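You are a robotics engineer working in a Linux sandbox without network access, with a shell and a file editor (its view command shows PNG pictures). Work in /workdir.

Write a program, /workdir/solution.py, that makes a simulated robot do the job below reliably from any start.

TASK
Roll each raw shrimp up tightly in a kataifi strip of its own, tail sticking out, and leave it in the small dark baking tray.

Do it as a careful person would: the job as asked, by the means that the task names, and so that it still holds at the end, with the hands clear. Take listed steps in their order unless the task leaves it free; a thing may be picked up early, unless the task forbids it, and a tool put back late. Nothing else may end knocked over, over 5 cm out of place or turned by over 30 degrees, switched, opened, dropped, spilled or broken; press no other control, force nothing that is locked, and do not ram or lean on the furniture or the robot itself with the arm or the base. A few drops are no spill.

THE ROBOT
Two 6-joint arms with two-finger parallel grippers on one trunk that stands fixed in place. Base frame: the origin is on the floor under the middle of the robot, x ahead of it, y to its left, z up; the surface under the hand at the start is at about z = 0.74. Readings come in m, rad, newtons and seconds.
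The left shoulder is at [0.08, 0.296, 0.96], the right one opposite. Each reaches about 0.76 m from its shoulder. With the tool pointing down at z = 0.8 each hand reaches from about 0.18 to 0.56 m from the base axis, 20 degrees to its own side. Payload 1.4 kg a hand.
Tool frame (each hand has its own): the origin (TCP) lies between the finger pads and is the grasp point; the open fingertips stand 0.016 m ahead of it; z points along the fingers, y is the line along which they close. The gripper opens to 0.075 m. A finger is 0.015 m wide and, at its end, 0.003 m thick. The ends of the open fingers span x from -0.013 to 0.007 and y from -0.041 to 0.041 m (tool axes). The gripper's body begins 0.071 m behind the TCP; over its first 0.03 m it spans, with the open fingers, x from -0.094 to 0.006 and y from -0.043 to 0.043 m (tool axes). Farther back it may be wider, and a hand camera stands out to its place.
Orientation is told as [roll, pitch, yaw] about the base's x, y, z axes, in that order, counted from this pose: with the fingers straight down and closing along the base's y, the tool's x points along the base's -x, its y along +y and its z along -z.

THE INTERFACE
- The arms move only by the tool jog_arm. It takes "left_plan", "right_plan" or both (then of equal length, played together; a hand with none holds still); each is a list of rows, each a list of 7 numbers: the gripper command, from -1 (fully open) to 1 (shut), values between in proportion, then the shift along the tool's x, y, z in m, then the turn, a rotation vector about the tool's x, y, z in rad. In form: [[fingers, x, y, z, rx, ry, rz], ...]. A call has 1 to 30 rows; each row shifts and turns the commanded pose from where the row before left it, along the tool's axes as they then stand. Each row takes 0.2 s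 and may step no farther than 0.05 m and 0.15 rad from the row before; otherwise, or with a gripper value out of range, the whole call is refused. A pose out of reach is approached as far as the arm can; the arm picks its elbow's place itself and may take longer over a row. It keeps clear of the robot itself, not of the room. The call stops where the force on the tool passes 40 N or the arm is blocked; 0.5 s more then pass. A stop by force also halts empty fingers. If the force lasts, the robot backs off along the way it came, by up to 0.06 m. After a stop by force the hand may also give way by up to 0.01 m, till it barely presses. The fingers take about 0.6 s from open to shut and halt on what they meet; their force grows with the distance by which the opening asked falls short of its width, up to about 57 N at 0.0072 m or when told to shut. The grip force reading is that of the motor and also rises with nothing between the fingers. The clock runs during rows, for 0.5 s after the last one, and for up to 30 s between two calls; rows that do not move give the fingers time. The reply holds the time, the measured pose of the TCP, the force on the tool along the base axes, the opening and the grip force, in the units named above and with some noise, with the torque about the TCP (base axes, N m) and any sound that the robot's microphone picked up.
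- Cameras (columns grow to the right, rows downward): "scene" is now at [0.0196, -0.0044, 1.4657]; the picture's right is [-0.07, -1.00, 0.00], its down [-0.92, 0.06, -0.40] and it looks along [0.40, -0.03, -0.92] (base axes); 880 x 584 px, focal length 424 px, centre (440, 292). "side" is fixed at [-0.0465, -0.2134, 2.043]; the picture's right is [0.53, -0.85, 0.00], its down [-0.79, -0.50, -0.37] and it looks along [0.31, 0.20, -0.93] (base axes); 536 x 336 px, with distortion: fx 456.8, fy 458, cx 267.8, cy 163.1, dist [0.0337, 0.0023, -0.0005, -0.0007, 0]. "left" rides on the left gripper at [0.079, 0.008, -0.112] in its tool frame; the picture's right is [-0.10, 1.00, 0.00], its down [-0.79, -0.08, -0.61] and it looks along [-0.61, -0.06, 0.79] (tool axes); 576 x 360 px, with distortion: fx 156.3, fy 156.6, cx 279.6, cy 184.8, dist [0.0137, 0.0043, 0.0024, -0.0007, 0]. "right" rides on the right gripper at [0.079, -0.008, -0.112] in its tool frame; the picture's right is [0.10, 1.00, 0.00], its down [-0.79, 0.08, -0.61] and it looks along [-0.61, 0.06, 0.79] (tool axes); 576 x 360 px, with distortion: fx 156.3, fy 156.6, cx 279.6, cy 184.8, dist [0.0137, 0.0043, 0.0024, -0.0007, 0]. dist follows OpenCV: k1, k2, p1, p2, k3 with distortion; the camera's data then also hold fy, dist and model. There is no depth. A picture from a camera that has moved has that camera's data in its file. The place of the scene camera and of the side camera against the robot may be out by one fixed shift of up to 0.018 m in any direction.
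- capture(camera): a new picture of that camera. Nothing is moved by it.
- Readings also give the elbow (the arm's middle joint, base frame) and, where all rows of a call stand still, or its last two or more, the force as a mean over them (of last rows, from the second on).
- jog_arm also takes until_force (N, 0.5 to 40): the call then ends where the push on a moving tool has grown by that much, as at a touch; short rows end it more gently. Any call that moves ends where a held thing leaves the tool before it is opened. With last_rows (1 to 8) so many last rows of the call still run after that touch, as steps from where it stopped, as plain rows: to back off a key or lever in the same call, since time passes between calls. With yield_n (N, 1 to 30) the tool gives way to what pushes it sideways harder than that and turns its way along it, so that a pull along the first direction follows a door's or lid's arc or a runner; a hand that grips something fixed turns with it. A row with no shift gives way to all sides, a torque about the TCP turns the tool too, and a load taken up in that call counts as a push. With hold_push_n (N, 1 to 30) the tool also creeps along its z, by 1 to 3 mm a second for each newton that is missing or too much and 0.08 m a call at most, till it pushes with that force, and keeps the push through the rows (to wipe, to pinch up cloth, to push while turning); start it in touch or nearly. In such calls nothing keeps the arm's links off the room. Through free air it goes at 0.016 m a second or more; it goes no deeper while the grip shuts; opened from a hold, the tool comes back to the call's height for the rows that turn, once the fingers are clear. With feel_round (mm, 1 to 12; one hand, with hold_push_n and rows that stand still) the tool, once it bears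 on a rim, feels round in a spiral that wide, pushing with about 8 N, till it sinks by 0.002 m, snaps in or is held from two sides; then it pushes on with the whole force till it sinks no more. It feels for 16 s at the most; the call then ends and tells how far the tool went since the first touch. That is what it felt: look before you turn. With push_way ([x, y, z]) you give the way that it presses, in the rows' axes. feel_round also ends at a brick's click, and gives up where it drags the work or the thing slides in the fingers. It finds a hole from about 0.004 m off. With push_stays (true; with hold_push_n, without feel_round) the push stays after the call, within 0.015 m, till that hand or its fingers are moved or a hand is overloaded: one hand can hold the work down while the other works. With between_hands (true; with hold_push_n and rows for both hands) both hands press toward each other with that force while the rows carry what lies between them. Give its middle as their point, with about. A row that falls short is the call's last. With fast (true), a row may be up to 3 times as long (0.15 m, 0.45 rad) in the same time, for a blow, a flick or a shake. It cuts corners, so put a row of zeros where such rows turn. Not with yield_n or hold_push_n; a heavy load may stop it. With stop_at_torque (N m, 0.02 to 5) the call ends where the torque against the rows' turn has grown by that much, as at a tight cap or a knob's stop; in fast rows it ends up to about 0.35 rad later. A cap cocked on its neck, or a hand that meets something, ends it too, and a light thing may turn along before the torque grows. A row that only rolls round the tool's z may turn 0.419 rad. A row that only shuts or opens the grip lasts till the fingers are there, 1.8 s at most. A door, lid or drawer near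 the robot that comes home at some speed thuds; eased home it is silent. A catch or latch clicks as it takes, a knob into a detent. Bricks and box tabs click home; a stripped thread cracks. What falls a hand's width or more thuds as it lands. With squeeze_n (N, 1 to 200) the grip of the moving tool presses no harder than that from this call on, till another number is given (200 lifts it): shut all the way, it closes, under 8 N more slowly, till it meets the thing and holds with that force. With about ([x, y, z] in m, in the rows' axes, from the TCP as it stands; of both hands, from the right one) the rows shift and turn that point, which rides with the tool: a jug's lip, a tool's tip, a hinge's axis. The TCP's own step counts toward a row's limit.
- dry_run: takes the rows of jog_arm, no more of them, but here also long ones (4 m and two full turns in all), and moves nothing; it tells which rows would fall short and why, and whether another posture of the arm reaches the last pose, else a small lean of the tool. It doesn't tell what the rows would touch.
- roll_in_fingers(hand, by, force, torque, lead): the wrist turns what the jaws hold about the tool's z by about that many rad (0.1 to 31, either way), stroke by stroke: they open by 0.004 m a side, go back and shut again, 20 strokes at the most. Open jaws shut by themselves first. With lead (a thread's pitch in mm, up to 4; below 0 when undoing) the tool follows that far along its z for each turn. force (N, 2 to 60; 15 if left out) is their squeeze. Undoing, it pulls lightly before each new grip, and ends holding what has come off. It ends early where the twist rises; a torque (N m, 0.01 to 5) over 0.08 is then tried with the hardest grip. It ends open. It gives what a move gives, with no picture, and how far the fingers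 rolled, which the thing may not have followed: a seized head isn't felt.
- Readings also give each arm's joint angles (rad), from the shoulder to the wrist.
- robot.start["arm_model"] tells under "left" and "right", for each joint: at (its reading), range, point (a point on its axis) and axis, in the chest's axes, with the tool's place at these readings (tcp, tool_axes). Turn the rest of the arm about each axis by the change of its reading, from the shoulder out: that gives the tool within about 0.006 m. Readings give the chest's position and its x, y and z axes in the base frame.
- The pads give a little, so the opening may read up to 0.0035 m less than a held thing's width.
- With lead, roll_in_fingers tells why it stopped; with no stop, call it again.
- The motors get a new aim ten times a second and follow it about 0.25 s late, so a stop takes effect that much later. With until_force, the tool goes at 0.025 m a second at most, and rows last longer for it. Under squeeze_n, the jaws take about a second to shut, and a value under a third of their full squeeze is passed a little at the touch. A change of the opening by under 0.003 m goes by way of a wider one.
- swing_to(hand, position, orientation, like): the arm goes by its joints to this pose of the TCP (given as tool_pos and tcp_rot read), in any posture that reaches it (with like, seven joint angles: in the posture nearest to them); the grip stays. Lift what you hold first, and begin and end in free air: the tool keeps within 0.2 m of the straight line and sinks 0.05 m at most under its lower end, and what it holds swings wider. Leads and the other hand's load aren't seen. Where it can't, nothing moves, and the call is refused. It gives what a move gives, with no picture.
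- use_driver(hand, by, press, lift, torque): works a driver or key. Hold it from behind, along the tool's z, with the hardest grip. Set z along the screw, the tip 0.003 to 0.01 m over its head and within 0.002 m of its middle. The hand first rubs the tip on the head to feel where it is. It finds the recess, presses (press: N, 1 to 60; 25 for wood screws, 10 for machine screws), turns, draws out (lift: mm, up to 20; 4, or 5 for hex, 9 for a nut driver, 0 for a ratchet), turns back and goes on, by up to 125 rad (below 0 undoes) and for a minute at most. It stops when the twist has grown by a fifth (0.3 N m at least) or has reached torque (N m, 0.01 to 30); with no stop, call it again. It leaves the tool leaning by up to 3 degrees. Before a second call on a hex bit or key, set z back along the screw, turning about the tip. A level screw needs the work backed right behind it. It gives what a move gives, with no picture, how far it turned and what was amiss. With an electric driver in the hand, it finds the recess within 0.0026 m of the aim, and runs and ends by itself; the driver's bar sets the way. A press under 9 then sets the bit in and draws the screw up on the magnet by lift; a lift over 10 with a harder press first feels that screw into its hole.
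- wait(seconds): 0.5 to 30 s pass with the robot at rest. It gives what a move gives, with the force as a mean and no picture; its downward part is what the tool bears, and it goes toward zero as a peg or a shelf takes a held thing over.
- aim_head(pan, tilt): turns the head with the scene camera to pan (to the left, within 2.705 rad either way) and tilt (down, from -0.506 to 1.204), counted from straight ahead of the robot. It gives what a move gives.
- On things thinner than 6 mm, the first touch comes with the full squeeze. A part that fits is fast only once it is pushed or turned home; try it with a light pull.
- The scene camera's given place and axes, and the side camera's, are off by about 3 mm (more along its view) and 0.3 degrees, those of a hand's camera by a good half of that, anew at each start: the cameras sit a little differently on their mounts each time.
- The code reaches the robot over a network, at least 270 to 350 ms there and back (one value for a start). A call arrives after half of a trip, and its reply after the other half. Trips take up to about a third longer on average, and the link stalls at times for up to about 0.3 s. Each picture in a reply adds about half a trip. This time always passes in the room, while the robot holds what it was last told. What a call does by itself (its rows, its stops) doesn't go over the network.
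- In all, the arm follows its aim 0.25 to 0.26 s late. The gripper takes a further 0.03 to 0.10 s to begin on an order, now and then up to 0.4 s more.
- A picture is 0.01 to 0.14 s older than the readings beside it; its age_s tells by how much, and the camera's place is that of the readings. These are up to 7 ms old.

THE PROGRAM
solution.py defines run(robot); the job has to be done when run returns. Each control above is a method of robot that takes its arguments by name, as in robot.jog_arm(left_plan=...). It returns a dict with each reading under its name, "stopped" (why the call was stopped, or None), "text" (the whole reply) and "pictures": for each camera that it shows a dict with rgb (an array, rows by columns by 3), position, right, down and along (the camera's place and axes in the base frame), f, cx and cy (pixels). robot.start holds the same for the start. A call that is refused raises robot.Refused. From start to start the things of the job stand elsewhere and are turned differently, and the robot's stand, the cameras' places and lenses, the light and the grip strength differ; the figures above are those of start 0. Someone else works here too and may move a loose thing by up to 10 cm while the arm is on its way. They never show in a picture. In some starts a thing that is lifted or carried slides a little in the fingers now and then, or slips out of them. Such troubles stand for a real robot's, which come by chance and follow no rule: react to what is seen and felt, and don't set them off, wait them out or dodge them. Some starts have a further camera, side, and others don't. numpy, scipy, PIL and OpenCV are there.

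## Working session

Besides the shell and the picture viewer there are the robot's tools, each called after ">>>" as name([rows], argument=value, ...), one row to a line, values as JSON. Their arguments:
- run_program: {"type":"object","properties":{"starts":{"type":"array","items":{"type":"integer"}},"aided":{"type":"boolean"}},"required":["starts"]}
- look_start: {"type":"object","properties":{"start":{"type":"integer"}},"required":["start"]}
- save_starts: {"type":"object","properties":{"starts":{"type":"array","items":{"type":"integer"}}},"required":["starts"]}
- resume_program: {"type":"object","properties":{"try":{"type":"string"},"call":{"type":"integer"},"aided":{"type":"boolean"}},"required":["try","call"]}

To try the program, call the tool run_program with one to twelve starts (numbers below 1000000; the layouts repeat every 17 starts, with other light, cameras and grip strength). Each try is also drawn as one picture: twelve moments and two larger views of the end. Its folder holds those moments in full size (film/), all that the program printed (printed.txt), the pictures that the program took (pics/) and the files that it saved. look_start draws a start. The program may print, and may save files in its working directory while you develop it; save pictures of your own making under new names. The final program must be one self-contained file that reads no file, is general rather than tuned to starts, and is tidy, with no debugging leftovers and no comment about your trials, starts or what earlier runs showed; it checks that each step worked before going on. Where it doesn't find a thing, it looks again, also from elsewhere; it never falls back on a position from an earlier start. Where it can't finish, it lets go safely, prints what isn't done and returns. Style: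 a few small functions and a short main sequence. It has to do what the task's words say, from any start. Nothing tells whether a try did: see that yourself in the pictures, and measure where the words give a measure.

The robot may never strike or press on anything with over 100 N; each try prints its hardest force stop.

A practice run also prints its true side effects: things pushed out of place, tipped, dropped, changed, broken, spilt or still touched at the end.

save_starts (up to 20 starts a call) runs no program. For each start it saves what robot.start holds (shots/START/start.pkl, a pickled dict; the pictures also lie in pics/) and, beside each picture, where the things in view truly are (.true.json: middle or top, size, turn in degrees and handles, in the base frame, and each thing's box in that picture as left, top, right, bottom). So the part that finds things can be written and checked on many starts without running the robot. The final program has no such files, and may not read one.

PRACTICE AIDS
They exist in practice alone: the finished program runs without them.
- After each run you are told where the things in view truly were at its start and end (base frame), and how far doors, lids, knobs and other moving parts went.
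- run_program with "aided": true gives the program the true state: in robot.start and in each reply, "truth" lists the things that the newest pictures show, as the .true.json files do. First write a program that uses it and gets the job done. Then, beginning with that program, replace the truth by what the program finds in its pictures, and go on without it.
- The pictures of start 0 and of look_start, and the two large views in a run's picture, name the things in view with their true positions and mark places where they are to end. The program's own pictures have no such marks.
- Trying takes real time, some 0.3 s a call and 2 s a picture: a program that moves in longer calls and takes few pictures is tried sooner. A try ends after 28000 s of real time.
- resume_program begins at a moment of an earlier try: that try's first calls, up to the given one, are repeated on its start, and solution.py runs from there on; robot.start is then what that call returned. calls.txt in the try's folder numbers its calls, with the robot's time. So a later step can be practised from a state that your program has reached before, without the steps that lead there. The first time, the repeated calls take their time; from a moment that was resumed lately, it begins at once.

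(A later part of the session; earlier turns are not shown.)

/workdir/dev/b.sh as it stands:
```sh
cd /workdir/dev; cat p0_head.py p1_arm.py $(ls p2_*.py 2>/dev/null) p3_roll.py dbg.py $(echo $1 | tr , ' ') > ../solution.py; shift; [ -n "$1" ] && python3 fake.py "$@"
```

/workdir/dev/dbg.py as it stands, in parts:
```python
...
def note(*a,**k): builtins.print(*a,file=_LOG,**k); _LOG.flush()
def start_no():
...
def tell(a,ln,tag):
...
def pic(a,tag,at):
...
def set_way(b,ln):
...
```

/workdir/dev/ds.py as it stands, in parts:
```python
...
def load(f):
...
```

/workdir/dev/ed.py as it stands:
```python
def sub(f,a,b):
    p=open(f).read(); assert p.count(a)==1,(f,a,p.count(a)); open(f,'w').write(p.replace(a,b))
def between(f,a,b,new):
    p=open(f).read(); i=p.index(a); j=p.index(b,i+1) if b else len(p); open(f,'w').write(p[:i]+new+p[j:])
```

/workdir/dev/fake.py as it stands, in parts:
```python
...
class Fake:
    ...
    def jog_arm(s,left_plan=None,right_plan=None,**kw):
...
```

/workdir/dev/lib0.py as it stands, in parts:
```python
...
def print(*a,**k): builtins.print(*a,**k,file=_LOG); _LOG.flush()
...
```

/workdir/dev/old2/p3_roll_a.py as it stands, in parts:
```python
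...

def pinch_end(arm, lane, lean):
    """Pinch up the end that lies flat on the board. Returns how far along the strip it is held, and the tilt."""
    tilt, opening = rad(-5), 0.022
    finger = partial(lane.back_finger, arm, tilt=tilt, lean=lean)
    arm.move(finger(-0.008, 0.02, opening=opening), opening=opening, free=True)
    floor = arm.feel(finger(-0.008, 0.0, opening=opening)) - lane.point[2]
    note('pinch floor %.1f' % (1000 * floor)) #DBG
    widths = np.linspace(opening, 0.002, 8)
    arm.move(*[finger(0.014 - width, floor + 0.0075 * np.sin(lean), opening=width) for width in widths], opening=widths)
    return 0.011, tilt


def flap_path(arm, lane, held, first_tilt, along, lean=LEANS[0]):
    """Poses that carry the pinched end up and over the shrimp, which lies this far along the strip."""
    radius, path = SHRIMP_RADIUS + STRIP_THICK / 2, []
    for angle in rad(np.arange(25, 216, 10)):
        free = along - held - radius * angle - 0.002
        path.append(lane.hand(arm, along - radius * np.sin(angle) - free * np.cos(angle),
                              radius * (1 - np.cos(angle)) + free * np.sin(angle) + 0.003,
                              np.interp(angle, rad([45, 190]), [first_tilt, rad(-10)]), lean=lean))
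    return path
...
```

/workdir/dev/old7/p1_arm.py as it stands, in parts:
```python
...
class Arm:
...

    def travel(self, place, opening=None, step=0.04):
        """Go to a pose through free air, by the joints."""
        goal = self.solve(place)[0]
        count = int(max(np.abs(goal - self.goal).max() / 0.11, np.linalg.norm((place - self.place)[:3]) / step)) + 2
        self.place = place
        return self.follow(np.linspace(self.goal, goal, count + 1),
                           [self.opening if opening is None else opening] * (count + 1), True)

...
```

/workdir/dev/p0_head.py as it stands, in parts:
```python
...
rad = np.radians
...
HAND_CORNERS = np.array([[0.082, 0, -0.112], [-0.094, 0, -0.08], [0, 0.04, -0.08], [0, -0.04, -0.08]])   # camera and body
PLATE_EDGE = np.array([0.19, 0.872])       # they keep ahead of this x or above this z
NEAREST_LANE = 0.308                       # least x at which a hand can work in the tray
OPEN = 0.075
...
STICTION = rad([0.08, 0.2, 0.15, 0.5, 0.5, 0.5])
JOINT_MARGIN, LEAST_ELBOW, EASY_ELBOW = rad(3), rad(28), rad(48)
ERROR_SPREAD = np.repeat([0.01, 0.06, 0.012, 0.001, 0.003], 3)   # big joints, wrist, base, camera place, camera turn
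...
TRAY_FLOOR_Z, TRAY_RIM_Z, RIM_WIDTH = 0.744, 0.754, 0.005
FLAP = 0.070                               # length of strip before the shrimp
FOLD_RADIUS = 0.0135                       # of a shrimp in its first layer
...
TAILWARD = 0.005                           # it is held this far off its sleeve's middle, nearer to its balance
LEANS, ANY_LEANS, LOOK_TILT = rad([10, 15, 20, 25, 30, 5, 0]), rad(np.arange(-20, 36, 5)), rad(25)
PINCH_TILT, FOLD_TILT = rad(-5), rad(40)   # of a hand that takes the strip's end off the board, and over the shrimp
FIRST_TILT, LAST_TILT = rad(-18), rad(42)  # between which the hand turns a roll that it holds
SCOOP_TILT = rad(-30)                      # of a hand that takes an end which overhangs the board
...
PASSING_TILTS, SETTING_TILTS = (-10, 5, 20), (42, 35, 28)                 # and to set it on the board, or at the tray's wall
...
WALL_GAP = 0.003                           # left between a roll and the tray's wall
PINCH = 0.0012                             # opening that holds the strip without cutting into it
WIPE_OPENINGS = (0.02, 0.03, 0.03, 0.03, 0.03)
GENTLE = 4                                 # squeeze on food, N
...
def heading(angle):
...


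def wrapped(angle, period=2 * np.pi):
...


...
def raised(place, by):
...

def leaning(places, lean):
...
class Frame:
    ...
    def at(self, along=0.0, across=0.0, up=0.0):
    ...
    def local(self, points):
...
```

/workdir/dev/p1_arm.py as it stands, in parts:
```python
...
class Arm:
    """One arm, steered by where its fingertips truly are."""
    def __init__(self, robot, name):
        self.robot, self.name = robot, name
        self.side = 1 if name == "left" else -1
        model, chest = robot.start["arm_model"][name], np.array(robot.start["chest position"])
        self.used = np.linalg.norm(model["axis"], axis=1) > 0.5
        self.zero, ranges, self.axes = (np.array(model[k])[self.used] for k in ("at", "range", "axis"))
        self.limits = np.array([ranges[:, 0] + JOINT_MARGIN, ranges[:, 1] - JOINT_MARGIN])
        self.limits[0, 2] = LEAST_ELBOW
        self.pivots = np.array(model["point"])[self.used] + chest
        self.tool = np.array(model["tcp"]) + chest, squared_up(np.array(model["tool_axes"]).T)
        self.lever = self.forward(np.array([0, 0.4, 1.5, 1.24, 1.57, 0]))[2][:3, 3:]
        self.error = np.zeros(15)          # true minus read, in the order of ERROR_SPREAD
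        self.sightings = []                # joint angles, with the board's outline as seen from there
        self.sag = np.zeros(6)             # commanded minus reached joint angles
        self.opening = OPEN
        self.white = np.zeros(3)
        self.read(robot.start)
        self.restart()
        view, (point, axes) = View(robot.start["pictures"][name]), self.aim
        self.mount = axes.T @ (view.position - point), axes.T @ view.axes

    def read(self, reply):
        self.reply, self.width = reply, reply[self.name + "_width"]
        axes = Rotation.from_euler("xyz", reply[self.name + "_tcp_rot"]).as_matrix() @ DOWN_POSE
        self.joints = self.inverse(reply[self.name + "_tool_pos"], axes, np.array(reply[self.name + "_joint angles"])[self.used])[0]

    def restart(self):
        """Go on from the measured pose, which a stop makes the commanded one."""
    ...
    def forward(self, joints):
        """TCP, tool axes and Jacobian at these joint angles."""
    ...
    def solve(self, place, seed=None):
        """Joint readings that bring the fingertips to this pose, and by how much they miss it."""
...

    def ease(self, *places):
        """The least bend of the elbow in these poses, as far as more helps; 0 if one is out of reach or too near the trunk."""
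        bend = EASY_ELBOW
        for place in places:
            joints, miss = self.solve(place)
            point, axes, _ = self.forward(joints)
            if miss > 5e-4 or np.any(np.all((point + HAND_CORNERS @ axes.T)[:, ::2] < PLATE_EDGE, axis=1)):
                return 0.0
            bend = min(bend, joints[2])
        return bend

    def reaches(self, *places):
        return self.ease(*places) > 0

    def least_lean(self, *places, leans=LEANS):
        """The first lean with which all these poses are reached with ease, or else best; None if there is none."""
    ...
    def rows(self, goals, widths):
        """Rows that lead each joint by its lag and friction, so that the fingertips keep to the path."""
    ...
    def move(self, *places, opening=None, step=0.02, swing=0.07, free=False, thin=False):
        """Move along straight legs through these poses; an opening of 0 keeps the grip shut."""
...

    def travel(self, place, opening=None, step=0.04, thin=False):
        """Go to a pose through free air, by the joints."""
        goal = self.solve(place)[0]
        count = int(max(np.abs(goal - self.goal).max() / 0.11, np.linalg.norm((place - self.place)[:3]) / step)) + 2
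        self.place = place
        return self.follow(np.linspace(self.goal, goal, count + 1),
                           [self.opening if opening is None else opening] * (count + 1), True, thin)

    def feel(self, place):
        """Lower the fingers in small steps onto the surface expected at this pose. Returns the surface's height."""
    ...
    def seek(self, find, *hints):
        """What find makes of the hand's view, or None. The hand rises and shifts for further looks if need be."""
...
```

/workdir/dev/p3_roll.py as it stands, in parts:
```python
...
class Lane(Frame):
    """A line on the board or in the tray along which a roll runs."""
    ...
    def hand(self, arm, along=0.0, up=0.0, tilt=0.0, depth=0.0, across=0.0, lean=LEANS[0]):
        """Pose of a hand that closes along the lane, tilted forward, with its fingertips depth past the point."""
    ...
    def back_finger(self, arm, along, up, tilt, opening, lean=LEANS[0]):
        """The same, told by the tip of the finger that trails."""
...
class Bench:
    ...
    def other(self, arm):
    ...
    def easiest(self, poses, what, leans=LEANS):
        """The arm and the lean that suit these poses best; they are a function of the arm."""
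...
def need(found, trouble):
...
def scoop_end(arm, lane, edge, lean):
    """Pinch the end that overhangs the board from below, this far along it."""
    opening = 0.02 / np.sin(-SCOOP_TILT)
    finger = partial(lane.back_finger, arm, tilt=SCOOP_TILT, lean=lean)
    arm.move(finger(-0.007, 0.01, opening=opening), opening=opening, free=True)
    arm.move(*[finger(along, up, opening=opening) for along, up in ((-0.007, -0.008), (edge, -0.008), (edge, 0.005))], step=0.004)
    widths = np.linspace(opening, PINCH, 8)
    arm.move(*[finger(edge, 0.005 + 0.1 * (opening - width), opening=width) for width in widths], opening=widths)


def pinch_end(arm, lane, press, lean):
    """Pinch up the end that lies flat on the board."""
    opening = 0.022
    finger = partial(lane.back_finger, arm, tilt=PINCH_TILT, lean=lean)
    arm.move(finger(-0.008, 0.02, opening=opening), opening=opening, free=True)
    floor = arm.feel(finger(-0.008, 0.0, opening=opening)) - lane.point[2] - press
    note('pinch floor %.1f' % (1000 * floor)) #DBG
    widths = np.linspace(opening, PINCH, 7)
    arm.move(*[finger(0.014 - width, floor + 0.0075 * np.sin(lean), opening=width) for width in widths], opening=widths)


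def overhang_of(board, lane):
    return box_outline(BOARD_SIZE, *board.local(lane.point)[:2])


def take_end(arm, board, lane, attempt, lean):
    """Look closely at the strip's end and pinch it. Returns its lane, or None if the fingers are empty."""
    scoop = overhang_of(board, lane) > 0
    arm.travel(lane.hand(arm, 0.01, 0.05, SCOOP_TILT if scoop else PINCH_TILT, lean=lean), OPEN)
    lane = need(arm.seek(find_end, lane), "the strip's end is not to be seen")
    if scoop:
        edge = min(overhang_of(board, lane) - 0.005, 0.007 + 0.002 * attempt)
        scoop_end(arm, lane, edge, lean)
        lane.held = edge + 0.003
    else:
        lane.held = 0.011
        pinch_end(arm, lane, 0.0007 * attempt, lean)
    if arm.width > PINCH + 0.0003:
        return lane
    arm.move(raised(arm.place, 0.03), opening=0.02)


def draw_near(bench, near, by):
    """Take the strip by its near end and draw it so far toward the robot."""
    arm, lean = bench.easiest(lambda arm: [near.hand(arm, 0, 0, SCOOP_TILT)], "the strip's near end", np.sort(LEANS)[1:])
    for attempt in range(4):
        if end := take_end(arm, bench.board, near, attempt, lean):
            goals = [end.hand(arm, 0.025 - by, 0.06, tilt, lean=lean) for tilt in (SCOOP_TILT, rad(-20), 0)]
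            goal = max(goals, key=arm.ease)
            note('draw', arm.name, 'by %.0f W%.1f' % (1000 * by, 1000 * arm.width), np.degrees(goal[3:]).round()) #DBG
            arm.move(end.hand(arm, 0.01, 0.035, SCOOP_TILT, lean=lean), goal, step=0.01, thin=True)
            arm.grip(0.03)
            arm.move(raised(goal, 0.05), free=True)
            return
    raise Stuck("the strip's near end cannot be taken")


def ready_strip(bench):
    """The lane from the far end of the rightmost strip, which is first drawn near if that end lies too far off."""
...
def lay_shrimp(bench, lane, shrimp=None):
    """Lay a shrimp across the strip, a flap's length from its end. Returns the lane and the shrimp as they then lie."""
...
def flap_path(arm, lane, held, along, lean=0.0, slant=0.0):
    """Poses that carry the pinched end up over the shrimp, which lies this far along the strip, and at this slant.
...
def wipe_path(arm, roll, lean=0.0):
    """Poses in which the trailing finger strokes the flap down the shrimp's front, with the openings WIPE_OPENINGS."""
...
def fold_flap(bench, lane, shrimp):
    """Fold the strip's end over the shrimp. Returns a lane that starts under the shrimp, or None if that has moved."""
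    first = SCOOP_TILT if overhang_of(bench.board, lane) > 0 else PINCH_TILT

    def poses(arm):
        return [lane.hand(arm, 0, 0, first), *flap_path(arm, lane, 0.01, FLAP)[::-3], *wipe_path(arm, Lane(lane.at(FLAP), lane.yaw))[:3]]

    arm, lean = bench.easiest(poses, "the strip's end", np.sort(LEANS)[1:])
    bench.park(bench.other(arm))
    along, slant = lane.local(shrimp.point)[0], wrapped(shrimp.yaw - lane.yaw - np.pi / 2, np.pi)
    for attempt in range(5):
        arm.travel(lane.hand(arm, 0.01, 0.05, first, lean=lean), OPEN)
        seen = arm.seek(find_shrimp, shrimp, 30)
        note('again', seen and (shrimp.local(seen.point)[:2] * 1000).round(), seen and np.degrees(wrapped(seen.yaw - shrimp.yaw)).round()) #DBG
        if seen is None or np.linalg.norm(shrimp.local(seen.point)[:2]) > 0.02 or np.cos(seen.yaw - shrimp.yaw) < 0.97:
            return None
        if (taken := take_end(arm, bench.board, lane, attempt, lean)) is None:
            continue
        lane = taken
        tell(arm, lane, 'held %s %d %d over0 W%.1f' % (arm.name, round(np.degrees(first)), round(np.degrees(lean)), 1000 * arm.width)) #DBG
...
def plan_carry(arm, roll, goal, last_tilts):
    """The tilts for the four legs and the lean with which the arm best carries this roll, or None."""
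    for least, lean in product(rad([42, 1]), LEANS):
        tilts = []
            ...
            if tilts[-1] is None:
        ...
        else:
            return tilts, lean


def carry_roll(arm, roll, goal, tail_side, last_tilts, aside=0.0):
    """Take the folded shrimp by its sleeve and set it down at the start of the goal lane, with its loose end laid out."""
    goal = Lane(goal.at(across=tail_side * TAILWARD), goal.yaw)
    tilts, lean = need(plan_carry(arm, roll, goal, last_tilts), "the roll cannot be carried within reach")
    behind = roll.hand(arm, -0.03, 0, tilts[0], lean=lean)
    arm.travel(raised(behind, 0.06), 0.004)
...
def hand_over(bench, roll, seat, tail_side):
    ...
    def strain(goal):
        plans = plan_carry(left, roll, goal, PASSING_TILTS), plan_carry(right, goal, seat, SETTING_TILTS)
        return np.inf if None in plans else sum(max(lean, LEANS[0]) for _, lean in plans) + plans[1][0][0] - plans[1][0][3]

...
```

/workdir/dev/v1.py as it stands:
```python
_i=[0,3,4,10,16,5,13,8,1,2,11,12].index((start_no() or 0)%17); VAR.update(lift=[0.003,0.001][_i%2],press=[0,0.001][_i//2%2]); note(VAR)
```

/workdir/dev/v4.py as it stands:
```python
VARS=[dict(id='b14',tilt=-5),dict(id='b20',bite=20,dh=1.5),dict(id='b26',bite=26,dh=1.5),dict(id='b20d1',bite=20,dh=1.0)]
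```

```bash
cd /workdir/dev; mkdir -p old11; cp p?_*.py dbg.py old11/; python3 - <<'E'
from ed import *
sub('p0_head.py','''FLAP = 0.070   ''','''FLAP = 0.073   ''')
sub('p0_head.py','''PINCH_TILT, FOLD_TILT = rad(-5), rad(40) ''','''PINCH_TILT, FOLD_TILT = rad(-12), rad(40)''')
sub('p0_head.py','''PINCH = 0.0012                             # opening that holds the strip without cutting into it
''','''PINCH, DOUBLE_PINCH = 0.0012, 0.0022       # openings that hold one layer of strip, or two, without cutting into it
BITE = 0.022                               # length of a flat end that is pushed up between the fingers
''')
sub('p0_head.py','''NEAREST_LANE = 0.308 ''','''SHOULDER_ROOM = 0.10                       # and this far from the arm's first joint
NEAREST_LANE = 0.308 ''')
between('p1_arm.py','    def ease(self, *places):','    def reaches(','''    def cramped(self, joints):
        """Whether the hand is too near the trunk or the shoulder at these joint angles."""
        point, axes, _ = self.forward(joints)
        corners = point + HAND_CORNERS @ axes.T
        return np.any(np.all(corners[:, ::2] < PLATE_EDGE, axis=1) | (np.hypot(*(corners - self.pivots[0]).T[:2]) < SHOULDER_ROOM))

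    def ease(self, *places):
        """The least bend of the elbow in these poses, as far as more helps; 0 if one is out of reach or cramped."""
        bend = EASY_ELBOW
        for place in places:
            joints, miss = self.solve(place)
            if miss > 5e-4 or self.cramped(joints):
                return 0.0
            bend = min(bend, joints[2])
        return bend

''')
sub('p1_arm.py','''        """Go to a pose through free air, by the joints."""
        goal = self.solve(place)[0]
        count = int(max(np.abs(goal - self.goal).max() / 0.11, np.linalg.norm((place - self.place)[:3]) / step)) + 2
        self.place = place
        return self.follow(np.linspace(self.goal, goal, count + 1),
                           [self.opening if opening is None else opening] * (count + 1), True, thin)
''','''        """Go to a pose through free air, by the joints; the way bows outward where the hand would be cramped."""
        goal = self.solve(place)[0]
        count = int(max(np.abs(goal - self.goal).max() / 0.11, np.linalg.norm((place - self.place)[:3]) / step)) + 2
        goals = np.linspace(self.goal, goal, count + 1)
        if any(map(self.cramped, goals[1:-1])):
            note('BOWS', self.name, (self.place[:3] * 1000).round(), (place[:3] * 1000).round()) #DBG
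            goals += np.sqrt(np.abs(np.sin(np.linspace(0, np.pi, count + 1))))[:, None] * OUTWARD
        self.place = place
        return self.follow(goals, [self.opening if opening is None else opening] * (count + 1), True)
''')
sub('p1_arm.py','def travel(self, place, opening=None, step=0.04, thin=False):','def travel(self, place, opening=None, step=0.04):')
sub('p0_head.py','''JOINT_MARGIN, LEAST''','''OUTWARD = rad([0, 10, -18, 8, 0, 0])       # change of the joints that takes the hand away from the trunk
JOINT_MARGIN, LEAST''')
sub('p1_arm.py','''            self.restart()
            return False
        return True

    def follow''','''            self.restart()
            if "robot's body" in self.reply["text"]:
                self.read(self.robot.jog_arm(**{self.name + "_plan": [[rows[0][0], *map(float, 0.03 * self.aim[1][0]), 0.0, 0.0, 0.0]]}))
                self.restart()
            return False
        return True

    def follow''')
between('p3_roll.py','def pinch_end(','def overhang_of','''def pinch_end(arm, lane, lean):
    """Hold the flat end down with the leading finger and push it up into a loop with the other. True if the loop is held."""
    def finger(up, opening):
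        tilt = max(-np.arcsin(0.0015 / (min(opening, BITE) + 0.003)), PINCH_TILT)
        return lane.back_finger(arm, BITE - opening, up, tilt, opening, lean)

    widths = np.linspace(BITE + 0.008, DOUBLE_PINCH, int((BITE + 0.008 - DOUBLE_PINCH) / 0.0032) + 1)
    arm.move(finger(0.02, widths[0]), opening=widths[0], free=True)
    floor = arm.feel(finger(0.0, widths[0])) - lane.point[2] + 0.0075 * np.sin(lean)
    path = [finger(floor, width) for width in widths]
    arm.move(*path, opening=widths)
    note('pinch floor %.1f' % (1000 * floor)) #DBG
    if arm.width > DOUBLE_PINCH / 2 + 0.0016:
        return True
    tell(arm, lane, 'REJECT W%.1f' % (1000 * arm.width)) #DBG
    arm.move(*path[-2::-1], opening=widths[-2::-1])
    return False


''')
sub('p3_roll.py','''    """Pinch the end that overhangs the board from below, this far along it."""''','''    """Pinch the end that overhangs the board from below, this far along it. True if it is held."""''')
sub('p3_roll.py','''opening=width) for width in widths], opening=widths)


def pinch_end''','''opening=width) for width in widths], opening=widths)
    return arm.width > PINCH + 0.0003


def pinch_end''')
between('p3_roll.py','def take_end(','def draw_near','''def take_end(arm, board, lane, attempt, lean):
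    """Look closely at the strip's end and pinch it. Returns its lane, or None if it is not held."""
    scoop = overhang_of(board, lane) > 0
    arm.travel(lane.hand(arm, 0.01, 0.05, SCOOP_TILT * scoop, lean=lean), OPEN)
    lane = need(arm.seek(find_end, lane), "the strip's end is not to be seen")
    edge = min(overhang_of(board, lane) - 0.005, 0.007 + 0.002 * attempt)
    lane.held = edge + 0.003 if scoop else BITE
    if scoop_end(arm, lane, edge, lean) if scoop else pinch_end(arm, lane, lean):
        return lane
    arm.move(raised(arm.place, 0.03), opening=0.03)
    tell(arm, lane, 'raised') #DBG


''')
sub('p3_roll.py','''        return [lane.hand(arm, 0, 0, first), *flap_path(arm, lane, 0.01, FLAP)[::-3], *wipe_path(arm, Lane(lane.at(FLAP), lane.yaw))[:3]]

    arm, lean = bench.easiest(poses, "the strip's end", np.sort(LEANS)[1:])''','''        return [lane.hand(arm, 0.01, 0, first), *flap_path(arm, lane, BITE, FLAP)[::-3], *wipe_path(arm, Lane(lane.at(FLAP), lane.yaw))[:3]]

    arm, lean = bench.easiest(poses, "the strip's end", np.sort(LEANS))''')
sub('p3_roll.py','''        arm.travel(lane.hand(arm, 0.01, 0.05, first, lean=lean), OPEN)
        seen''','''        arm.travel(lane.hand(arm, 0.01, 0.05, SCOOP_TILT * scoop, lean=lean), OPEN)
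        seen''')
sub('p3_roll.py','''    first = SCOOP_TILT if overhang_of(bench.board, lane) > 0 else PINCH_TILT
''','''    scoop = overhang_of(bench.board, lane) > 0
    first = SCOOP_TILT if scoop else PINCH_TILT
''')
E
grep -n "thin=" p3_roll.py | cut -c1-150; grep -n "travel(.*thin" p*.py
cat > xf.py <<'E'
_i=(start_no() or 0); _done=[]
_fs,_fb=find_strips,find_bare_shrimps
def find_strips(v,b): return [s for s in _fs(v,b) if not any(abs(d.local(s.point)[1])<0.05 for d in _done)]
def find_bare_shrimps(v,b): return [s for s in _fb(v,b) if not any(np.linalg.norm((d.point-s[1].point)[:2])<0.06 for d in _done)]
def roll_up(bench,second):
    v=VARS[(_i+second*(1+_i//4%3))%len(VARS)]; globals().update(v); note(v)
    lane=ready_strip(bench); set_way(bench,lane)
    for _ in range(4):
        lane,shrimp=lay_shrimp(bench,lane)
        if roll:=fold_flap(bench,lane,shrimp): break
    _done.append(roll)
    arm=bench.right if bench.right.place[2]<bench.left.place[2] else bench.left
    lean=arm.least_lean(roll.hand(arm,0,0.06),leans=rad([45,40,35,30,25,20,10]))
    if lean:
        arm.move(raised(arm.place,0.02)); arm.travel(roll.hand(arm,0,0.06,lean=lean),OPEN); pic(arm,'%d'%second,roll.at(0,0,0.015))
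E
echo "VARS=[dict(BITE=b,DOUBLE_PINCH=p) for b in (0.020,0.024) for p in (0.0012,0.0022)]" > v4.py
python3 - <<'E'
import numpy as np,pickle,glob
exec(open('/workdir/dev/p0_head.py').read()+open('/workdir/dev/p1_arm.py').read())
class R: start=pickle.load(open(sorted(glob.glob('/workdir/shots/*/start.pkl'))[0],'rb'))
a=Arm(R,'left')
for q in ([12,-8,149,37,92,25],[17,-4,146,36,100,104],[10,20,120,50,90,0]):
    q=rad(q); print(a.forward(q)[0].round(3),a.cramped(q),a.forward(q+OUTWARD)[0].round(3),a.cramped(q+OUTWARD))
E
(time sh b.sh v3.py,stub.py $(seq 0 16)) 2>&1 | tail -30 | cut -c1-200
```

```text
172:            arm.move(end.hand(arm, 0.01, 0.035, SCOOP_TILT, lean=lean), goal, step=0.01, thin=True)
349:        arm.move(*flap_path(arm, lane, lane.held, along, lean, slant), step=0.008, swing=0.1, thin=True)
[0.207 0.256 0.827] True [0.27  0.242 0.858] False
[0.265 0.223 0.822] False [0.328 0.204 0.851] False
[0.285 0.26  0.83 ] False [0.345 0.25  0.84 ] False
Not done: roll 2, since the strip's end cannot be folded over the shrimp
== 8 time 265 p L [37 0 25] z75 w300 w300|STUCK the strip's end cannot be folded over the shrimp|p L [58 0 10] z83 w300 w300|STUCK the strip's end cannot be folded over the shrimp  
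Not done: roll 1, since the strip's end cannot be folded over the shrimp
Not done: roll 2, since the strip's end cannot be folded over the shrimp
== 9 time 262 p L [-91  0 25] z72 w300 w300|STUCK the strip's end cannot be folded over the shrimp|p L [84 0 10] z88 w300 w300|STUCK the strip's end cannot be folded over the shrimp  
Not done: roll 1, since the strip's end cannot be folded over the shrimp
Not done: roll 2, since the strip's end cannot be folded over the shrimp
== 10 time 265 p L [-62  0 15] z71 w300 w300|STUCK the strip's end cannot be folded over the shrimp|p L [73 0 10] z90 w300 w300|STUCK the strip's end cannot be folded over the shrimp  
Not done: roll 1, since the strip's end cannot be folded over the shrimp
Not done: roll 2, since the strip's end cannot be folded over the shrimp
== 11 time 307 draw R by 94 W20 [100 30  5]|p L [-66  0 15] z75 w300 w300|STUCK the strip's end cannot be folded over the shrimp|draw R by 72 W20 [101 30  5]|p L [19 0 10] z83 w300 w300|STUCK the stri
Not done: roll 1, since the strip's end cannot be folded over the shrimp
Not done: roll 2, since the strip's end cannot be folded over the shrimp
== 12 time 308 draw L by 97 W20 [-90 -30  5]|p L [84 0 10] z81 w300 w300|STUCK the strip's end cannot be folded over the shrimp|draw L by 98 W20 [-90 -30  5]|p L [56 0 10] z85 w300 w300|STUCK the stri
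Not done: roll 1, since the strip's end cannot be folded over the shrimp
Not done: roll 2, since the strip's end cannot be folded over the shrimp
== 13 time 248 p L [-42  0 10] z76 w300 w300|STUCK the strip's end cannot be folded over the shrimp|p L [-85  0 10] z79 w300 w300|STUCK the strip's end cannot be folded over the shrimp  
Not done: roll 1, since the strip's end cannot be folded over the shrimp
Not done: roll 2, since the strip's end cannot be folded over the shrimp
== 14 time 260 p L [-36  0 10] z78 w300 w300|STUCK the strip's end cannot be folded over the shrimp|p L [-67  0 10] z82 w300 w300|STUCK the strip's end cannot be folded over the shrimp  
Not done: roll 1, since the strip's end cannot be folded over the shrimp
Not done: roll 2, since the strip's end cannot be folded over the shrimp
== 15 time 314 draw R by 108 W20 [92 30 5]|p L [48 0 10] z80 w300 w300|STUCK the strip's end cannot be folded over the shrimp|draw L by 109 W20 [-88 -30  5]|p L [66 10 15] z99 w300 w300|STUCK the stri
Not done: roll 1, since the strip's end cannot be folded over the shrimp
Not done: roll 2, since the strip's end cannot be folded over the shrimp
== 16 time 258 p L [-79  0 10] z70 w300 w300|STUCK the strip's end cannot be folded over the shrimp|p L [-69  0 10] z83 w300 w300|STUCK the strip's end cannot be folded over the shrimp  

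real	0m23.284s
user	0m23.067s
sys	0m0.179s
```

```bash
cd /workdir/dev; grep -n "width\|0.002" fake.py | cut -c1-220
```

```text
23:            s.c[h]=p,R; s.st.update({h+'_joint angles':list(q),h+'_tool_pos':list(p),h+'_tcp_rot':list(rpy_of(R)),h+'_width':max(0.030 if r[0]==1 else 0.002,(1-r[0])/2*0.075)}); s.t+=0.2*len(pl)+0.8
```

```bash
cd /workdir/dev; sed -i 's/else 0.002,(1-r/else 0.003,(1-r/' fake.py; sh b.sh v3.py,stub.py $(seq 0 16) 2>&1 | grep -v "^Not done" | sed 's/STUCK the strip has not wound round its shrimp//g; s/ w300//g' | cut -c1-330; sh b.sh v3.py,v4.py,xf.py
```

```text
== 0 time 347 p L [-34  0 10] z75|held R -12 10 over0 W30|wrapped 40 W30 S0|c R [-15  0  0 42 10]||p L [-76  0 10] z83|held L -12 0 over0 W30|wrapped 40 W30 S0|c L [-15  0 -35 -10 10]|c R [-15  0  0 42 10]  
== 1 time 277 draw R by 108 W30 [91 30 5]|p L [-88  0 15] z77|held R -12 20 over0 W30|wrapped 40 W30 S0|c R [-15  0  0 42 10]||draw L by 109 W30 [-89 -30  5]|p L [46 0 10] z85|held L -12 25 over0 W30|wrapped 40 W30 S0|STUCK the roll cannot be carried within reach  
== 2 time 426 draw R by 109 W30 [87 30 5]|p L [17 0 10] z81|p R [-3 0 10] 10 z48|held R -12 0 over0 W30|wrapped 40 W30 S0|c R [-15  0  0 42 10]||draw R by 109 W30 [88 30 5]|p L [44 20 15] z132|held R -12 15 over0 W30|wrapped 40 W30 S0|c L [-10  0 -35 -10 25]|c R [-15  0 -20 42 10]  
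== 3 time 350 p L [-41  0 -5] z75|held R -12 5 over0 W30|wrapped 40 W30 S0|c R [-15 -15  0 42 10]||p L [-84  0 10] z79|held L -12 0 over0 W30|wrapped 40 W30 S0|c L [-15  0 -20 -10 10]|c R [-15  0  0 42 10]  
== 4 time 353 p L [-66  0 10] z79|held R -12 5 over0 W30|wrapped 40 W30 S0|c R [-15  0  0 42 10]||p L [90 0 10] z86|held L -12 10 over0 W30|wrapped 40 W30 S0|c L [-15  0 -20 -10 10]|c R [-15  0  0 42 10]  
== 5 time 359 p L [-42  0 20] z77|held R -12 0 over0 W30|wrapped 40 W30 S0|c R [-15  0  0 42 10]||p L [73 0 10] z88|held R -12 30 over0 W30|wrapped 40 W30 S0|c L [ -5  0 -35 -10 10]|c R [-15  0  0 42 10]  
== 6 time 378 draw R by 73 W30 [92 30 5]|p L [86 0 15] z82|held R -12 0 over0 W30|wrapped 40 W30 S0|c R [-15 -15  0 42 10]||p L [80 0 10] z83|held L -12 30 over0 W30|wrapped 40 W30 S0|c L [ 0  0 -35 -10 10]|c R [-15 -15  0 42 10]  
== 7 time 403 draw R by 110 W30 [86 30 5]|p L [-45  0 15] z76|held R -12 0 over0 W30|wrapped 40 W30 S0|c R [-15 -15  0 42 10]||draw R by 109 W30 [86 30 5]|p L [22 0 10] z84|held R -12 10 over0 W30|wrapped 40 W30 S0|c L [-15  0 -35 -10 15]|c R [-15  0 -20 42 10]  
== 8 time 355 p L [37 0 25] z75|held R -12 5 over0 W30|wrapped 40 W30 S0|c R [-15  0  0 42 10]||p L [58 0 10] z83|held R -12 30 over0 W30|wrapped 40 W30 S0|c L [ -5  0 -35 -10 10]|c R [-15 -15  0 42 10]  
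== 9 time 352 p L [-91  0 25] z72|held R -12 5 over0 W30|wrapped 40 W30 S0|c R [-15  0  0 42 10]||p L [84 0 10] z88|held L -12 30 over0 W30|wrapped 40 W30 S0|c L [ -5  0 -35 -10 10]|c R [-15 -15  0 42 10]  
== 10 time 357 p L [-62  0 15] z71|held R -12 0 over0 W30|wrapped 40 W30 S0|c R [-15 -15  0 42 10]||p L [73 0 10] z90|held L -12 10 over0 W30|wrapped 40 W30 S0|c L [-15  0 -35 -10 10]|c R [-15 -15  0 42 10]  
== 11 time 397 draw R by 94 W30 [100 30  5]|p L [-66  0 15] z75|held R -12 0 over0 W30|wrapped 40 W30 S0|c R [-15  0  0 42 10]||draw R by 72 W30 [101 30  5]|p L [19 0 10] z83|held L -12 10 over0 W30|wrapped 40 W30 S0|c L [-15  0 -35 -10 10]|c R [-15 -15  0 42 10]  
== 12 time 398 draw L by 97 W30 [-90 -30  5]|p L [84 0 10] z81|held L -12 0 over0 W30|wrapped 40 W30 S0|c R [-10  0  0 42 10]||draw L by 98 W30 [-90 -30  5]|p L [56 0 10] z87|held L -12 0 over0 W30|wrapped 40 W30 S0|c L [-15 -15 -20 -10 10]|c R [ 0 0 0 42 10]  
== 13 time 336 p L [-42  0 10] z76|held L -12 15 over0 W30|wrapped 40 W30 S0|c R [ 0 20 0 42 10]||p L [-85  0 10] z83|held L -12 0 over0 W30|wrapped 40 W30 S0|c L [-15  0 -20 -10 10]|c R [-5 0 0 42 10]  
== 14 time 351 p L [-36  0 10] z78|held R -12 0 over0 W30|wrapped 40 W30 S0|c R [-15  0  0 42 10]||p L [-67  0 10] z82|held L -12 5 over0 W30|wrapped 40 W30 S0|c L [-15  0 -35 -10 10]|c R [-15 -15  0 42 10]  
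== 15 time 406 draw R by 108 W30 [92 30 5]|p L [48 0 10] z80|held R -12 0 over0 W30|wrapped 40 W30 S0|c R [-15 -15  0 42 10]||draw L by 109 W30 [-88 -30  5]|p L [66 10 15] z99|held L -12 0 over0 W30|wrapped 40 W30 S0|c L [-15 -15 -35 -10 10]|c R [-10  0 -35 42 10]  
== 16 time 350 p L [-79  0 10] z70|held R -12 0 over0 W30|wrapped 40 W30 S0|c R [-15 -15  0 42 10]||p L [-69  0 10] z83|held L -12 0 over0 W30|wrapped 40 W30 S0|c L [-15 -15 -35 -10 10]|c R [-15  0  0 42 10]  
```

```bash
cd /workdir/dev; cat > t_lean.py <<'E'
_ff=fold_flap
def fold_flap(bench,lane,shrimp):
    s=''
    for t in (-4,-12):
        def poses(arm): return [lane.hand(arm, 0.01, 0, rad(t)), *flap_path(arm, lane, BITE, FLAP)[:1:-3], *wipe_path(arm, Lane(lane.at(FLAP), lane.yaw))[:3]]
        s+=' t%d '%t+' '.join(a.name[0]+str([round(np.degrees(a.ease(*leaning(poses(a),l)))) for l in rad([0,10,20,30])]).replace(' ','') for a in (bench.left,bench.right))
    print('E',(lane.point[:2]*1000).round(),s)
    return _ff(bench,lane,shrimp)
E
sh b.sh v3.py,stub.py,t_lean.py $(seq 0 16) 2>&1 | grep "^E\|^==" | cut -c1-150 | sed 's/ time.*//'; sed -i 's/^SHOULDER_ROOM = 0.10 /SHOULDER_ROOM = 0.01 /' p0_head.py; sh b.sh v3.py,stub.py 1 | tail -1 | cut -c150-400;  sed -i 's/^SHOULDER_ROOM = 0.01 /SHOULDER_ROOM = 0.10 /' p0_head.py
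```

```text
E [446. -38.]  t-4 l[0,42,48,48] r[48,48,48,48] t-12 l[0,0,42,48] r[33,48,48,48]
E [449.  92.]  t-4 l[48,48,48,48] r[0,0,37,48] t-12 l[48,48,48,48] r[0,0,0,42]
== 0
E [491. -79.]  t-4 l[0,0,0,41] r[47,48,48,48] t-12 l[0,0,0,0] r[0,37,48,48]
E [489.  50.]  t-4 l[34,48,48,48] r[0,0,28,48] t-12 l[0,0,47,48] r[0,0,0,0]
== 1
E [ 463. -181.]  t-4 l[0,0,0,0] r[48,48,48,48] t-12 l[0,0,0,0] r[48,48,48,48]
E [469. -51.]  t-4 l[0,0,43,48] r[48,48,48,48] t-12 l[0,0,0,40] r[0,45,48,48]
== 2
E [434. -38.]  t-4 l[0,48,48,48] r[48,48,48,48] t-12 l[0,0,47,48] r[43,48,48,48]
E [446.  92.]  t-4 l[48,48,48,48] r[0,0,42,48] t-12 l[48,48,48,48] r[0,0,0,48]
== 3
E [453. -63.]  t-4 l[0,0,48,48] r[48,48,48,48] t-12 l[0,0,0,47] r[41,48,48,48]
E [460.  67.]  t-4 l[48,48,48,48] r[0,0,45,48] t-12 l[39,48,48,48] r[0,0,0,48]
== 4
E [ 473. -123.]  t-4 l[0,0,0,0] r[48,48,48,48] t-12 l[0,0,0,0] r[48,48,48,48]
E [495.   5.]  t-4 l[0,0,46,48] r[0,0,48,48] t-12 l[0,0,0,28] r[0,0,28,48]
== 5
E [ 430. -139.]  t-4 l[0,0,0,48] r[48,48,48,48] t-12 l[0,0,0,28] r[48,48,48,48]
E [498.  -7.]  t-4 l[0,0,46,48] r[0,0,48,48] t-12 l[0,0,0,42] r[0,0,0,40]
== 6
E [ 434. -145.]  t-4 l[0,0,0,39] r[48,48,48,48] t-12 l[0,0,0,0] r[48,48,48,48]
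E [445. -16.]  t-4 l[28,48,48,48] r[47,48,48,48] t-12 l[0,0,48,48] r[0,48,48,48]
== 7
E [ 487. -134.]  t-4 l[0,0,0,0] r[48,48,48,48] t-12 l[0,0,0,0] r[46,48,48,48]
E [483.  -5.]  t-4 l[0,33,48,48] r[0,39,48,48] t-12 l[0,0,29,48] r[0,0,29,48]
== 8
E [ 488. -129.]  t-4 l[0,0,0,0] r[48,48,48,48] t-12 l[0,0,0,0] r[43,48,48,48]
E [487.  -0.]  t-4 l[0,31,48,48] r[0,31,48,48] t-12 l[0,0,0,48] r[0,0,0,48]
== 9
E [ 441. -112.]  t-4 l[0,0,29,48] r[48,48,48,48] t-12 l[0,0,0,41] r[48,48,48,48]
E [432.  17.]  t-4 l[48,48,48,48] r[39,48,48,48] t-12 l[31,48,48,48] r[0,36,48,48]
== 10
E [ 432. -125.]  t-4 l[0,0,32,48] r[48,48,48,48] t-12 l[0,0,0,48] r[48,48,48,48]
E [431.   7.]  t-4 l[48,48,48,48] r[48,48,48,48] t-12 l[0,48,48,48] r[0,40,48,48]
== 11
E [430.  43.]  t-4 l[48,48,48,48] r[0,48,48,48] t-12 l[48,48,48,48] r[0,0,48,48]
E [430. 173.]  t-4 l[48,48,48,48] r[0,0,0,0] t-12 l[48,48,48,48] r[0,0,0,0]
== 12
E [470.  44.]  t-4 l[47,48,48,48] r[0,0,48,48] t-12 l[0,39,48,48] r[0,0,0,48]
E [475. 175.]  t-4 l[48,48,48,48] r[0,0,0,0] t-12 l[48,48,48,48] r[0,0,0,0]
== 13
E [451. -88.]  t-4 l[0,0,40,48] r[48,48,48,48] t-12 l[0,0,0,47] r[48,48,48,48]
E [442.  41.]  t-4 l[48,48,48,48] r[0,43,48,48] t-12 l[39,48,48,48] r[0,0,40,48]
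== 14
E [434. -79.]  t-4 l[0,0,48,48] r[48,48,48,48] t-12 l[0,0,29,48] r[48,48,48,48]
E [430.  50.]  t-4 l[48,48,48,48] r[0,45,48,48] t-12 l[48,48,48,48] r[0,0,46,48]
== 15
E [409. -75.]  t-4 l[0,44,48,48] r[48,48,48,48] t-12 l[0,0,48,48] r[48,48,48,48]
E [411.  56.]  t-4 l[48,48,48,48] r[0,48,48,48] t-12 l[48,48,48,48] r[0,29,48,48]
== 16
ip has not wound round its shrimp|draw L by 109 W30 [-89 -30  5]|p L [46 0 10] z85 w300 w300|held L -12 25 over0 W30|wrapped 40 W30 S0|STUCK the roll cannot be carried within reach  
```

```bash
cd /workdir/dev; cat > t_ho.py <<'E'
_ho=hand_over
def hand_over(bench, roll, seat, tail_side):
    left, right, board = bench.left, bench.right, bench.board
    yaw = wrapped(roll.yaw + np.pi / 2)
    print('HO roll',roll.point.round(3),round(np.degrees(roll.yaw)),'seat',seat.point.round(3),round(np.degrees(seat.yaw)),'board',board.point.round(3))
    for along in (-0.06,-0.085,-0.1):
        s=''
        for back in (0.02, 0.05, 0.08, -0.01, -0.04):
            goal=Lane(board.at(max(along, 0.33 - board.point[0])) - back * heading(yaw), yaw)
            a,b=plan_carry(left, roll, goal, PASSING_TILTS), plan_carry(right, goal, seat, SETTING_TILTS)
            s+=' | %s %s'%(a and round(np.degrees(a[1])),b and round(np.degrees(b[1])))
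        print('HO',along,goal.point.round(3),s)
    return _ho(bench,roll,seat,tail_side)
E
sh b.sh v3.py,stub.py,t_ho.py 1 2 7 2>&1 | grep "^HO\|^==" | cut -c1-150 | sed 's/ time.*//'; echo "FLAP=0.070" > v1.py;  sh b.sh v1.py,stub.py,t_ho.py 1 2>&1 | grep "^HO\|^==" | cut -c1-150 | sed 's/ time.*//'; grep -l "" ../runs/05[24]_start*/log.txt | while read f; do n=$(echo $f | sed 's/.*start\([0-9]*\).*/\1/'); [ $((n%17)) = 1 ] && grep -H "^draw\|^carry\|STUCK" $f; done
```

```text
HO roll [0.416 0.049 0.762] 181 seat [ 0.511 -0.215  0.744] -90 board [ 0.515 -0.015  0.762]
HO -0.06 [ 0.456 -0.056  0.762]  | 25 15 | 20 20 | 15 25 | 30 10 | None 10
HO -0.085 [ 0.431 -0.056  0.762]  | 20 10 | 15 15 | 10 20 | 30 10 | 30 10
HO -0.1 [ 0.416 -0.057  0.762]  | 15 10 | 10 10 | 10 20 | 25 10 | 30 10
== 1
HO roll [ 0.396 -0.048  0.762] 178 seat [ 0.511 -0.316  0.744] -90 board [ 0.491 -0.117  0.762]
HO -0.06 [ 0.429 -0.154  0.762]  | None 10 | 30 10 | 30 10 | None 10 | None 10
HO -0.085 [ 0.404 -0.153  0.762]  | None 10 | 30 10 | 25 10 | None 10 | None 10
HO -0.1 [ 0.389 -0.152  0.762]  | None 10 | 30 10 | 20 10 | None 10 | None 10
== 2
HO roll [ 0.372 -0.011  0.762] 176 seat [ 0.511 -0.316  0.744] -90 board [ 0.464 -0.083  0.762]
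HO -0.06 [ 0.401 -0.118  0.762]  | 30 10 | 20 10 | 15 10 | None 10 | None 10
HO -0.085 [ 0.376 -0.115  0.762]  | 25 10 | 15 10 | 10 10 | 25 10 | None 10
HO -0.1 [ 0.361 -0.114  0.762]  | 20 10 | 10 10 | 10 10 | 30 10 | None 10
== 7
HO roll [0.416 0.049 0.762] 181 seat [ 0.511 -0.215  0.744] -90 board [ 0.515 -0.015  0.762]
HO -0.06 [ 0.456 -0.056  0.762]  | 25 15 | 20 20 | 15 25 | 30 10 | None 10
HO -0.085 [ 0.431 -0.056  0.762]  | 20 10 | 15 15 | 10 20 | 30 10 | None 10
HO -0.1 [ 0.416 -0.057  0.762]  | 15 10 | 10 10 | 10 20 | 25 10 | 30 10
== 1
../runs/052_start69/log.txt:draw right by 117 W1.9 [91. 30.  5.]
../runs/052_start69/log.txt:drawn [111.   1.]
../runs/052_start69/log.txt:carry right [-10.   0.   0.  42.  10.] floor -0.6
../runs/052_start69/log.txt:draw left by 117 W2.0 [-90. -30.   5.]
../runs/052_start69/log.txt:drawn [114.  -1.]
../runs/052_start69/log.txt:carry left [-15.   0. -35. -10.  15.] floor 0.3
../runs/052_start69/log.txt:carry right [ 0. 20.  0. 42. 15.] floor 2.0
../runs/054_start103/log.txt:draw right by 113 W1.9 [90. 30.  5.]
../runs/054_start103/log.txt:drawn [105.   0.]
../runs/054_start103/log.txt:carry right [-10.   0.   0.  42.  10.] floor -0.2
../runs/054_start103/log.txt:draw left by 111 W1.9 [-90. -30.   5.]
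../runs/054_start103/log.txt:drawn [103.  -1.]
../runs/054_start103/log.txt:carry left [-15. -15. -35. -10.  20.] floor -0.7
../runs/054_start103/log.txt:carry right [ -5.  20. -20.  42.  10.] floor 1.6
```

```bash
cd /workdir/dev; python3 - <<'E'
from ed import *
sub('p3_roll.py','''    """The tilts for the four legs and the lean with which the arm best carries this roll, or None."""
    for least, lean in product(rad([42, 1]), LEANS):''','''    """The tilts for the four legs and the lean with which the arm best carries this roll, and its strain; or None."""
    for least, lean in product(rad([42, 1]), LEANS):''')
sub('p3_roll.py','''            return tilts, lean

''','''            return tilts, lean, max(lean, LEANS[0]) - least / 2

''')
sub('p3_roll.py','''    goal = Lane(goal.at(across=tail_side * TAILWARD), goal.yaw)
    tilts, lean = need(plan_carry(arm, roll, goal, last_tilts), "the roll cannot be carried within reach")
''','''    tilts, lean, _ = need(plan_carry(arm, roll, goal, last_tilts), "the roll cannot be carried within reach")
    goal = Lane(goal.at(across=tail_side * TAILWARD), goal.yaw)
''')
sub('p3_roll.py','''sum(max(lean, LEANS[0]) for _, lean in plans) + plans[1][0][0] - plans[1][0][3]''','''plans[0][2] + plans[1][2] + plans[1][0][0] - plans[1][0][3]''')
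between('p3_roll.py','''    def finger(up, opening):
        tilt = max(-np''','''    note('pinch floor''','''    def finger(floor, opening):
        tilt = max(-np.arcsin(0.0015 / (min(opening, BITE) + 0.003)), PINCH_TILT)
        return lane.back_finger(arm, BITE - opening, floor + max(0.0015 + (opening + 0.003) * np.sin(tilt), 0), tilt, opening, lean)

    widths = np.linspace(BITE + 0.008, DOUBLE_PINCH, int((BITE + 0.008 - DOUBLE_PINCH) / 0.0032) + 1)
    arm.move(finger(0.02, widths[0]), opening=widths[0], free=True)
    floor = arm.feel(finger(0.0, widths[0])) - lane.point[2] + 0.0075 * np.sin(lean)
    path = [finger(floor, width) for width in widths]
    arm.move(*path, opening=widths)
''')
E
echo "VARS=[dict(PINCH_TILT=rad(t),DOUBLE_PINCH=p) for t in (-4,-12) for p in (0.0012,0.0022)]" > v4.py; sed -i 's/note(v)/note({k:round(float(x),4) for k,x in v.items()})/' xf.py
sh b.sh v3.py,stub.py 1 2 7 5 2>&1 | grep -v "^Not done" | sed 's/STUCK the strip has not wound round its shrimp//g; s/ w300//g' | cut -c1-330; sh b.sh v3.py,v4.py,xf.py
```

```text
== 1 time 396 draw R by 108 W30 [91 30 5]|p L [-88  0 15] z77|held R -12 20 over0 W30|wrapped 40 W30 S0|c R [-15  0  0 42 10]||draw L by 109 W30 [-89 -30  5]|p L [46 0 10] z85|held L -12 25 over0 W30|wrapped 40 W30 S0|c L [-15 -15 -35 -10 20]|c R [ 0 0 0 42 10]  
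== 2 time 426 draw R by 109 W30 [87 30 5]|p L [17 0 10] z81|p R [-3 0 10] 10 z48|held R -12 0 over0 W30|wrapped 40 W30 S0|c R [-15  0  0 42 10]||draw R by 109 W30 [88 30 5]|p L [44 20 15] z132|held R -12 15 over0 W30|wrapped 40 W30 S0|c L [-10  0 -35 -10 25]|c R [-15  0 -20 42 10]  
== 7 time 403 draw R by 110 W30 [86 30 5]|p L [-45  0 15] z76|held R -12 0 over0 W30|wrapped 40 W30 S0|c R [-15 -15  0 42 10]||draw R by 109 W30 [86 30 5]|p L [22 0 10] z84|held R -12 10 over0 W30|wrapped 40 W30 S0|c L [-15  0 -35 -10 15]|c R [-15  0 -20 42 10]  
== 5 time 359 p L [-42  0 20] z77|held R -12 0 over0 W30|wrapped 40 W30 S0|c R [-15  0  0 42 10]||p L [73 0 10] z88|held R -12 30 over0 W30|wrapped 40 W30 S0|c L [ -5  0 -35 -10 10]|c R [-15  0  0 42 10]  
```

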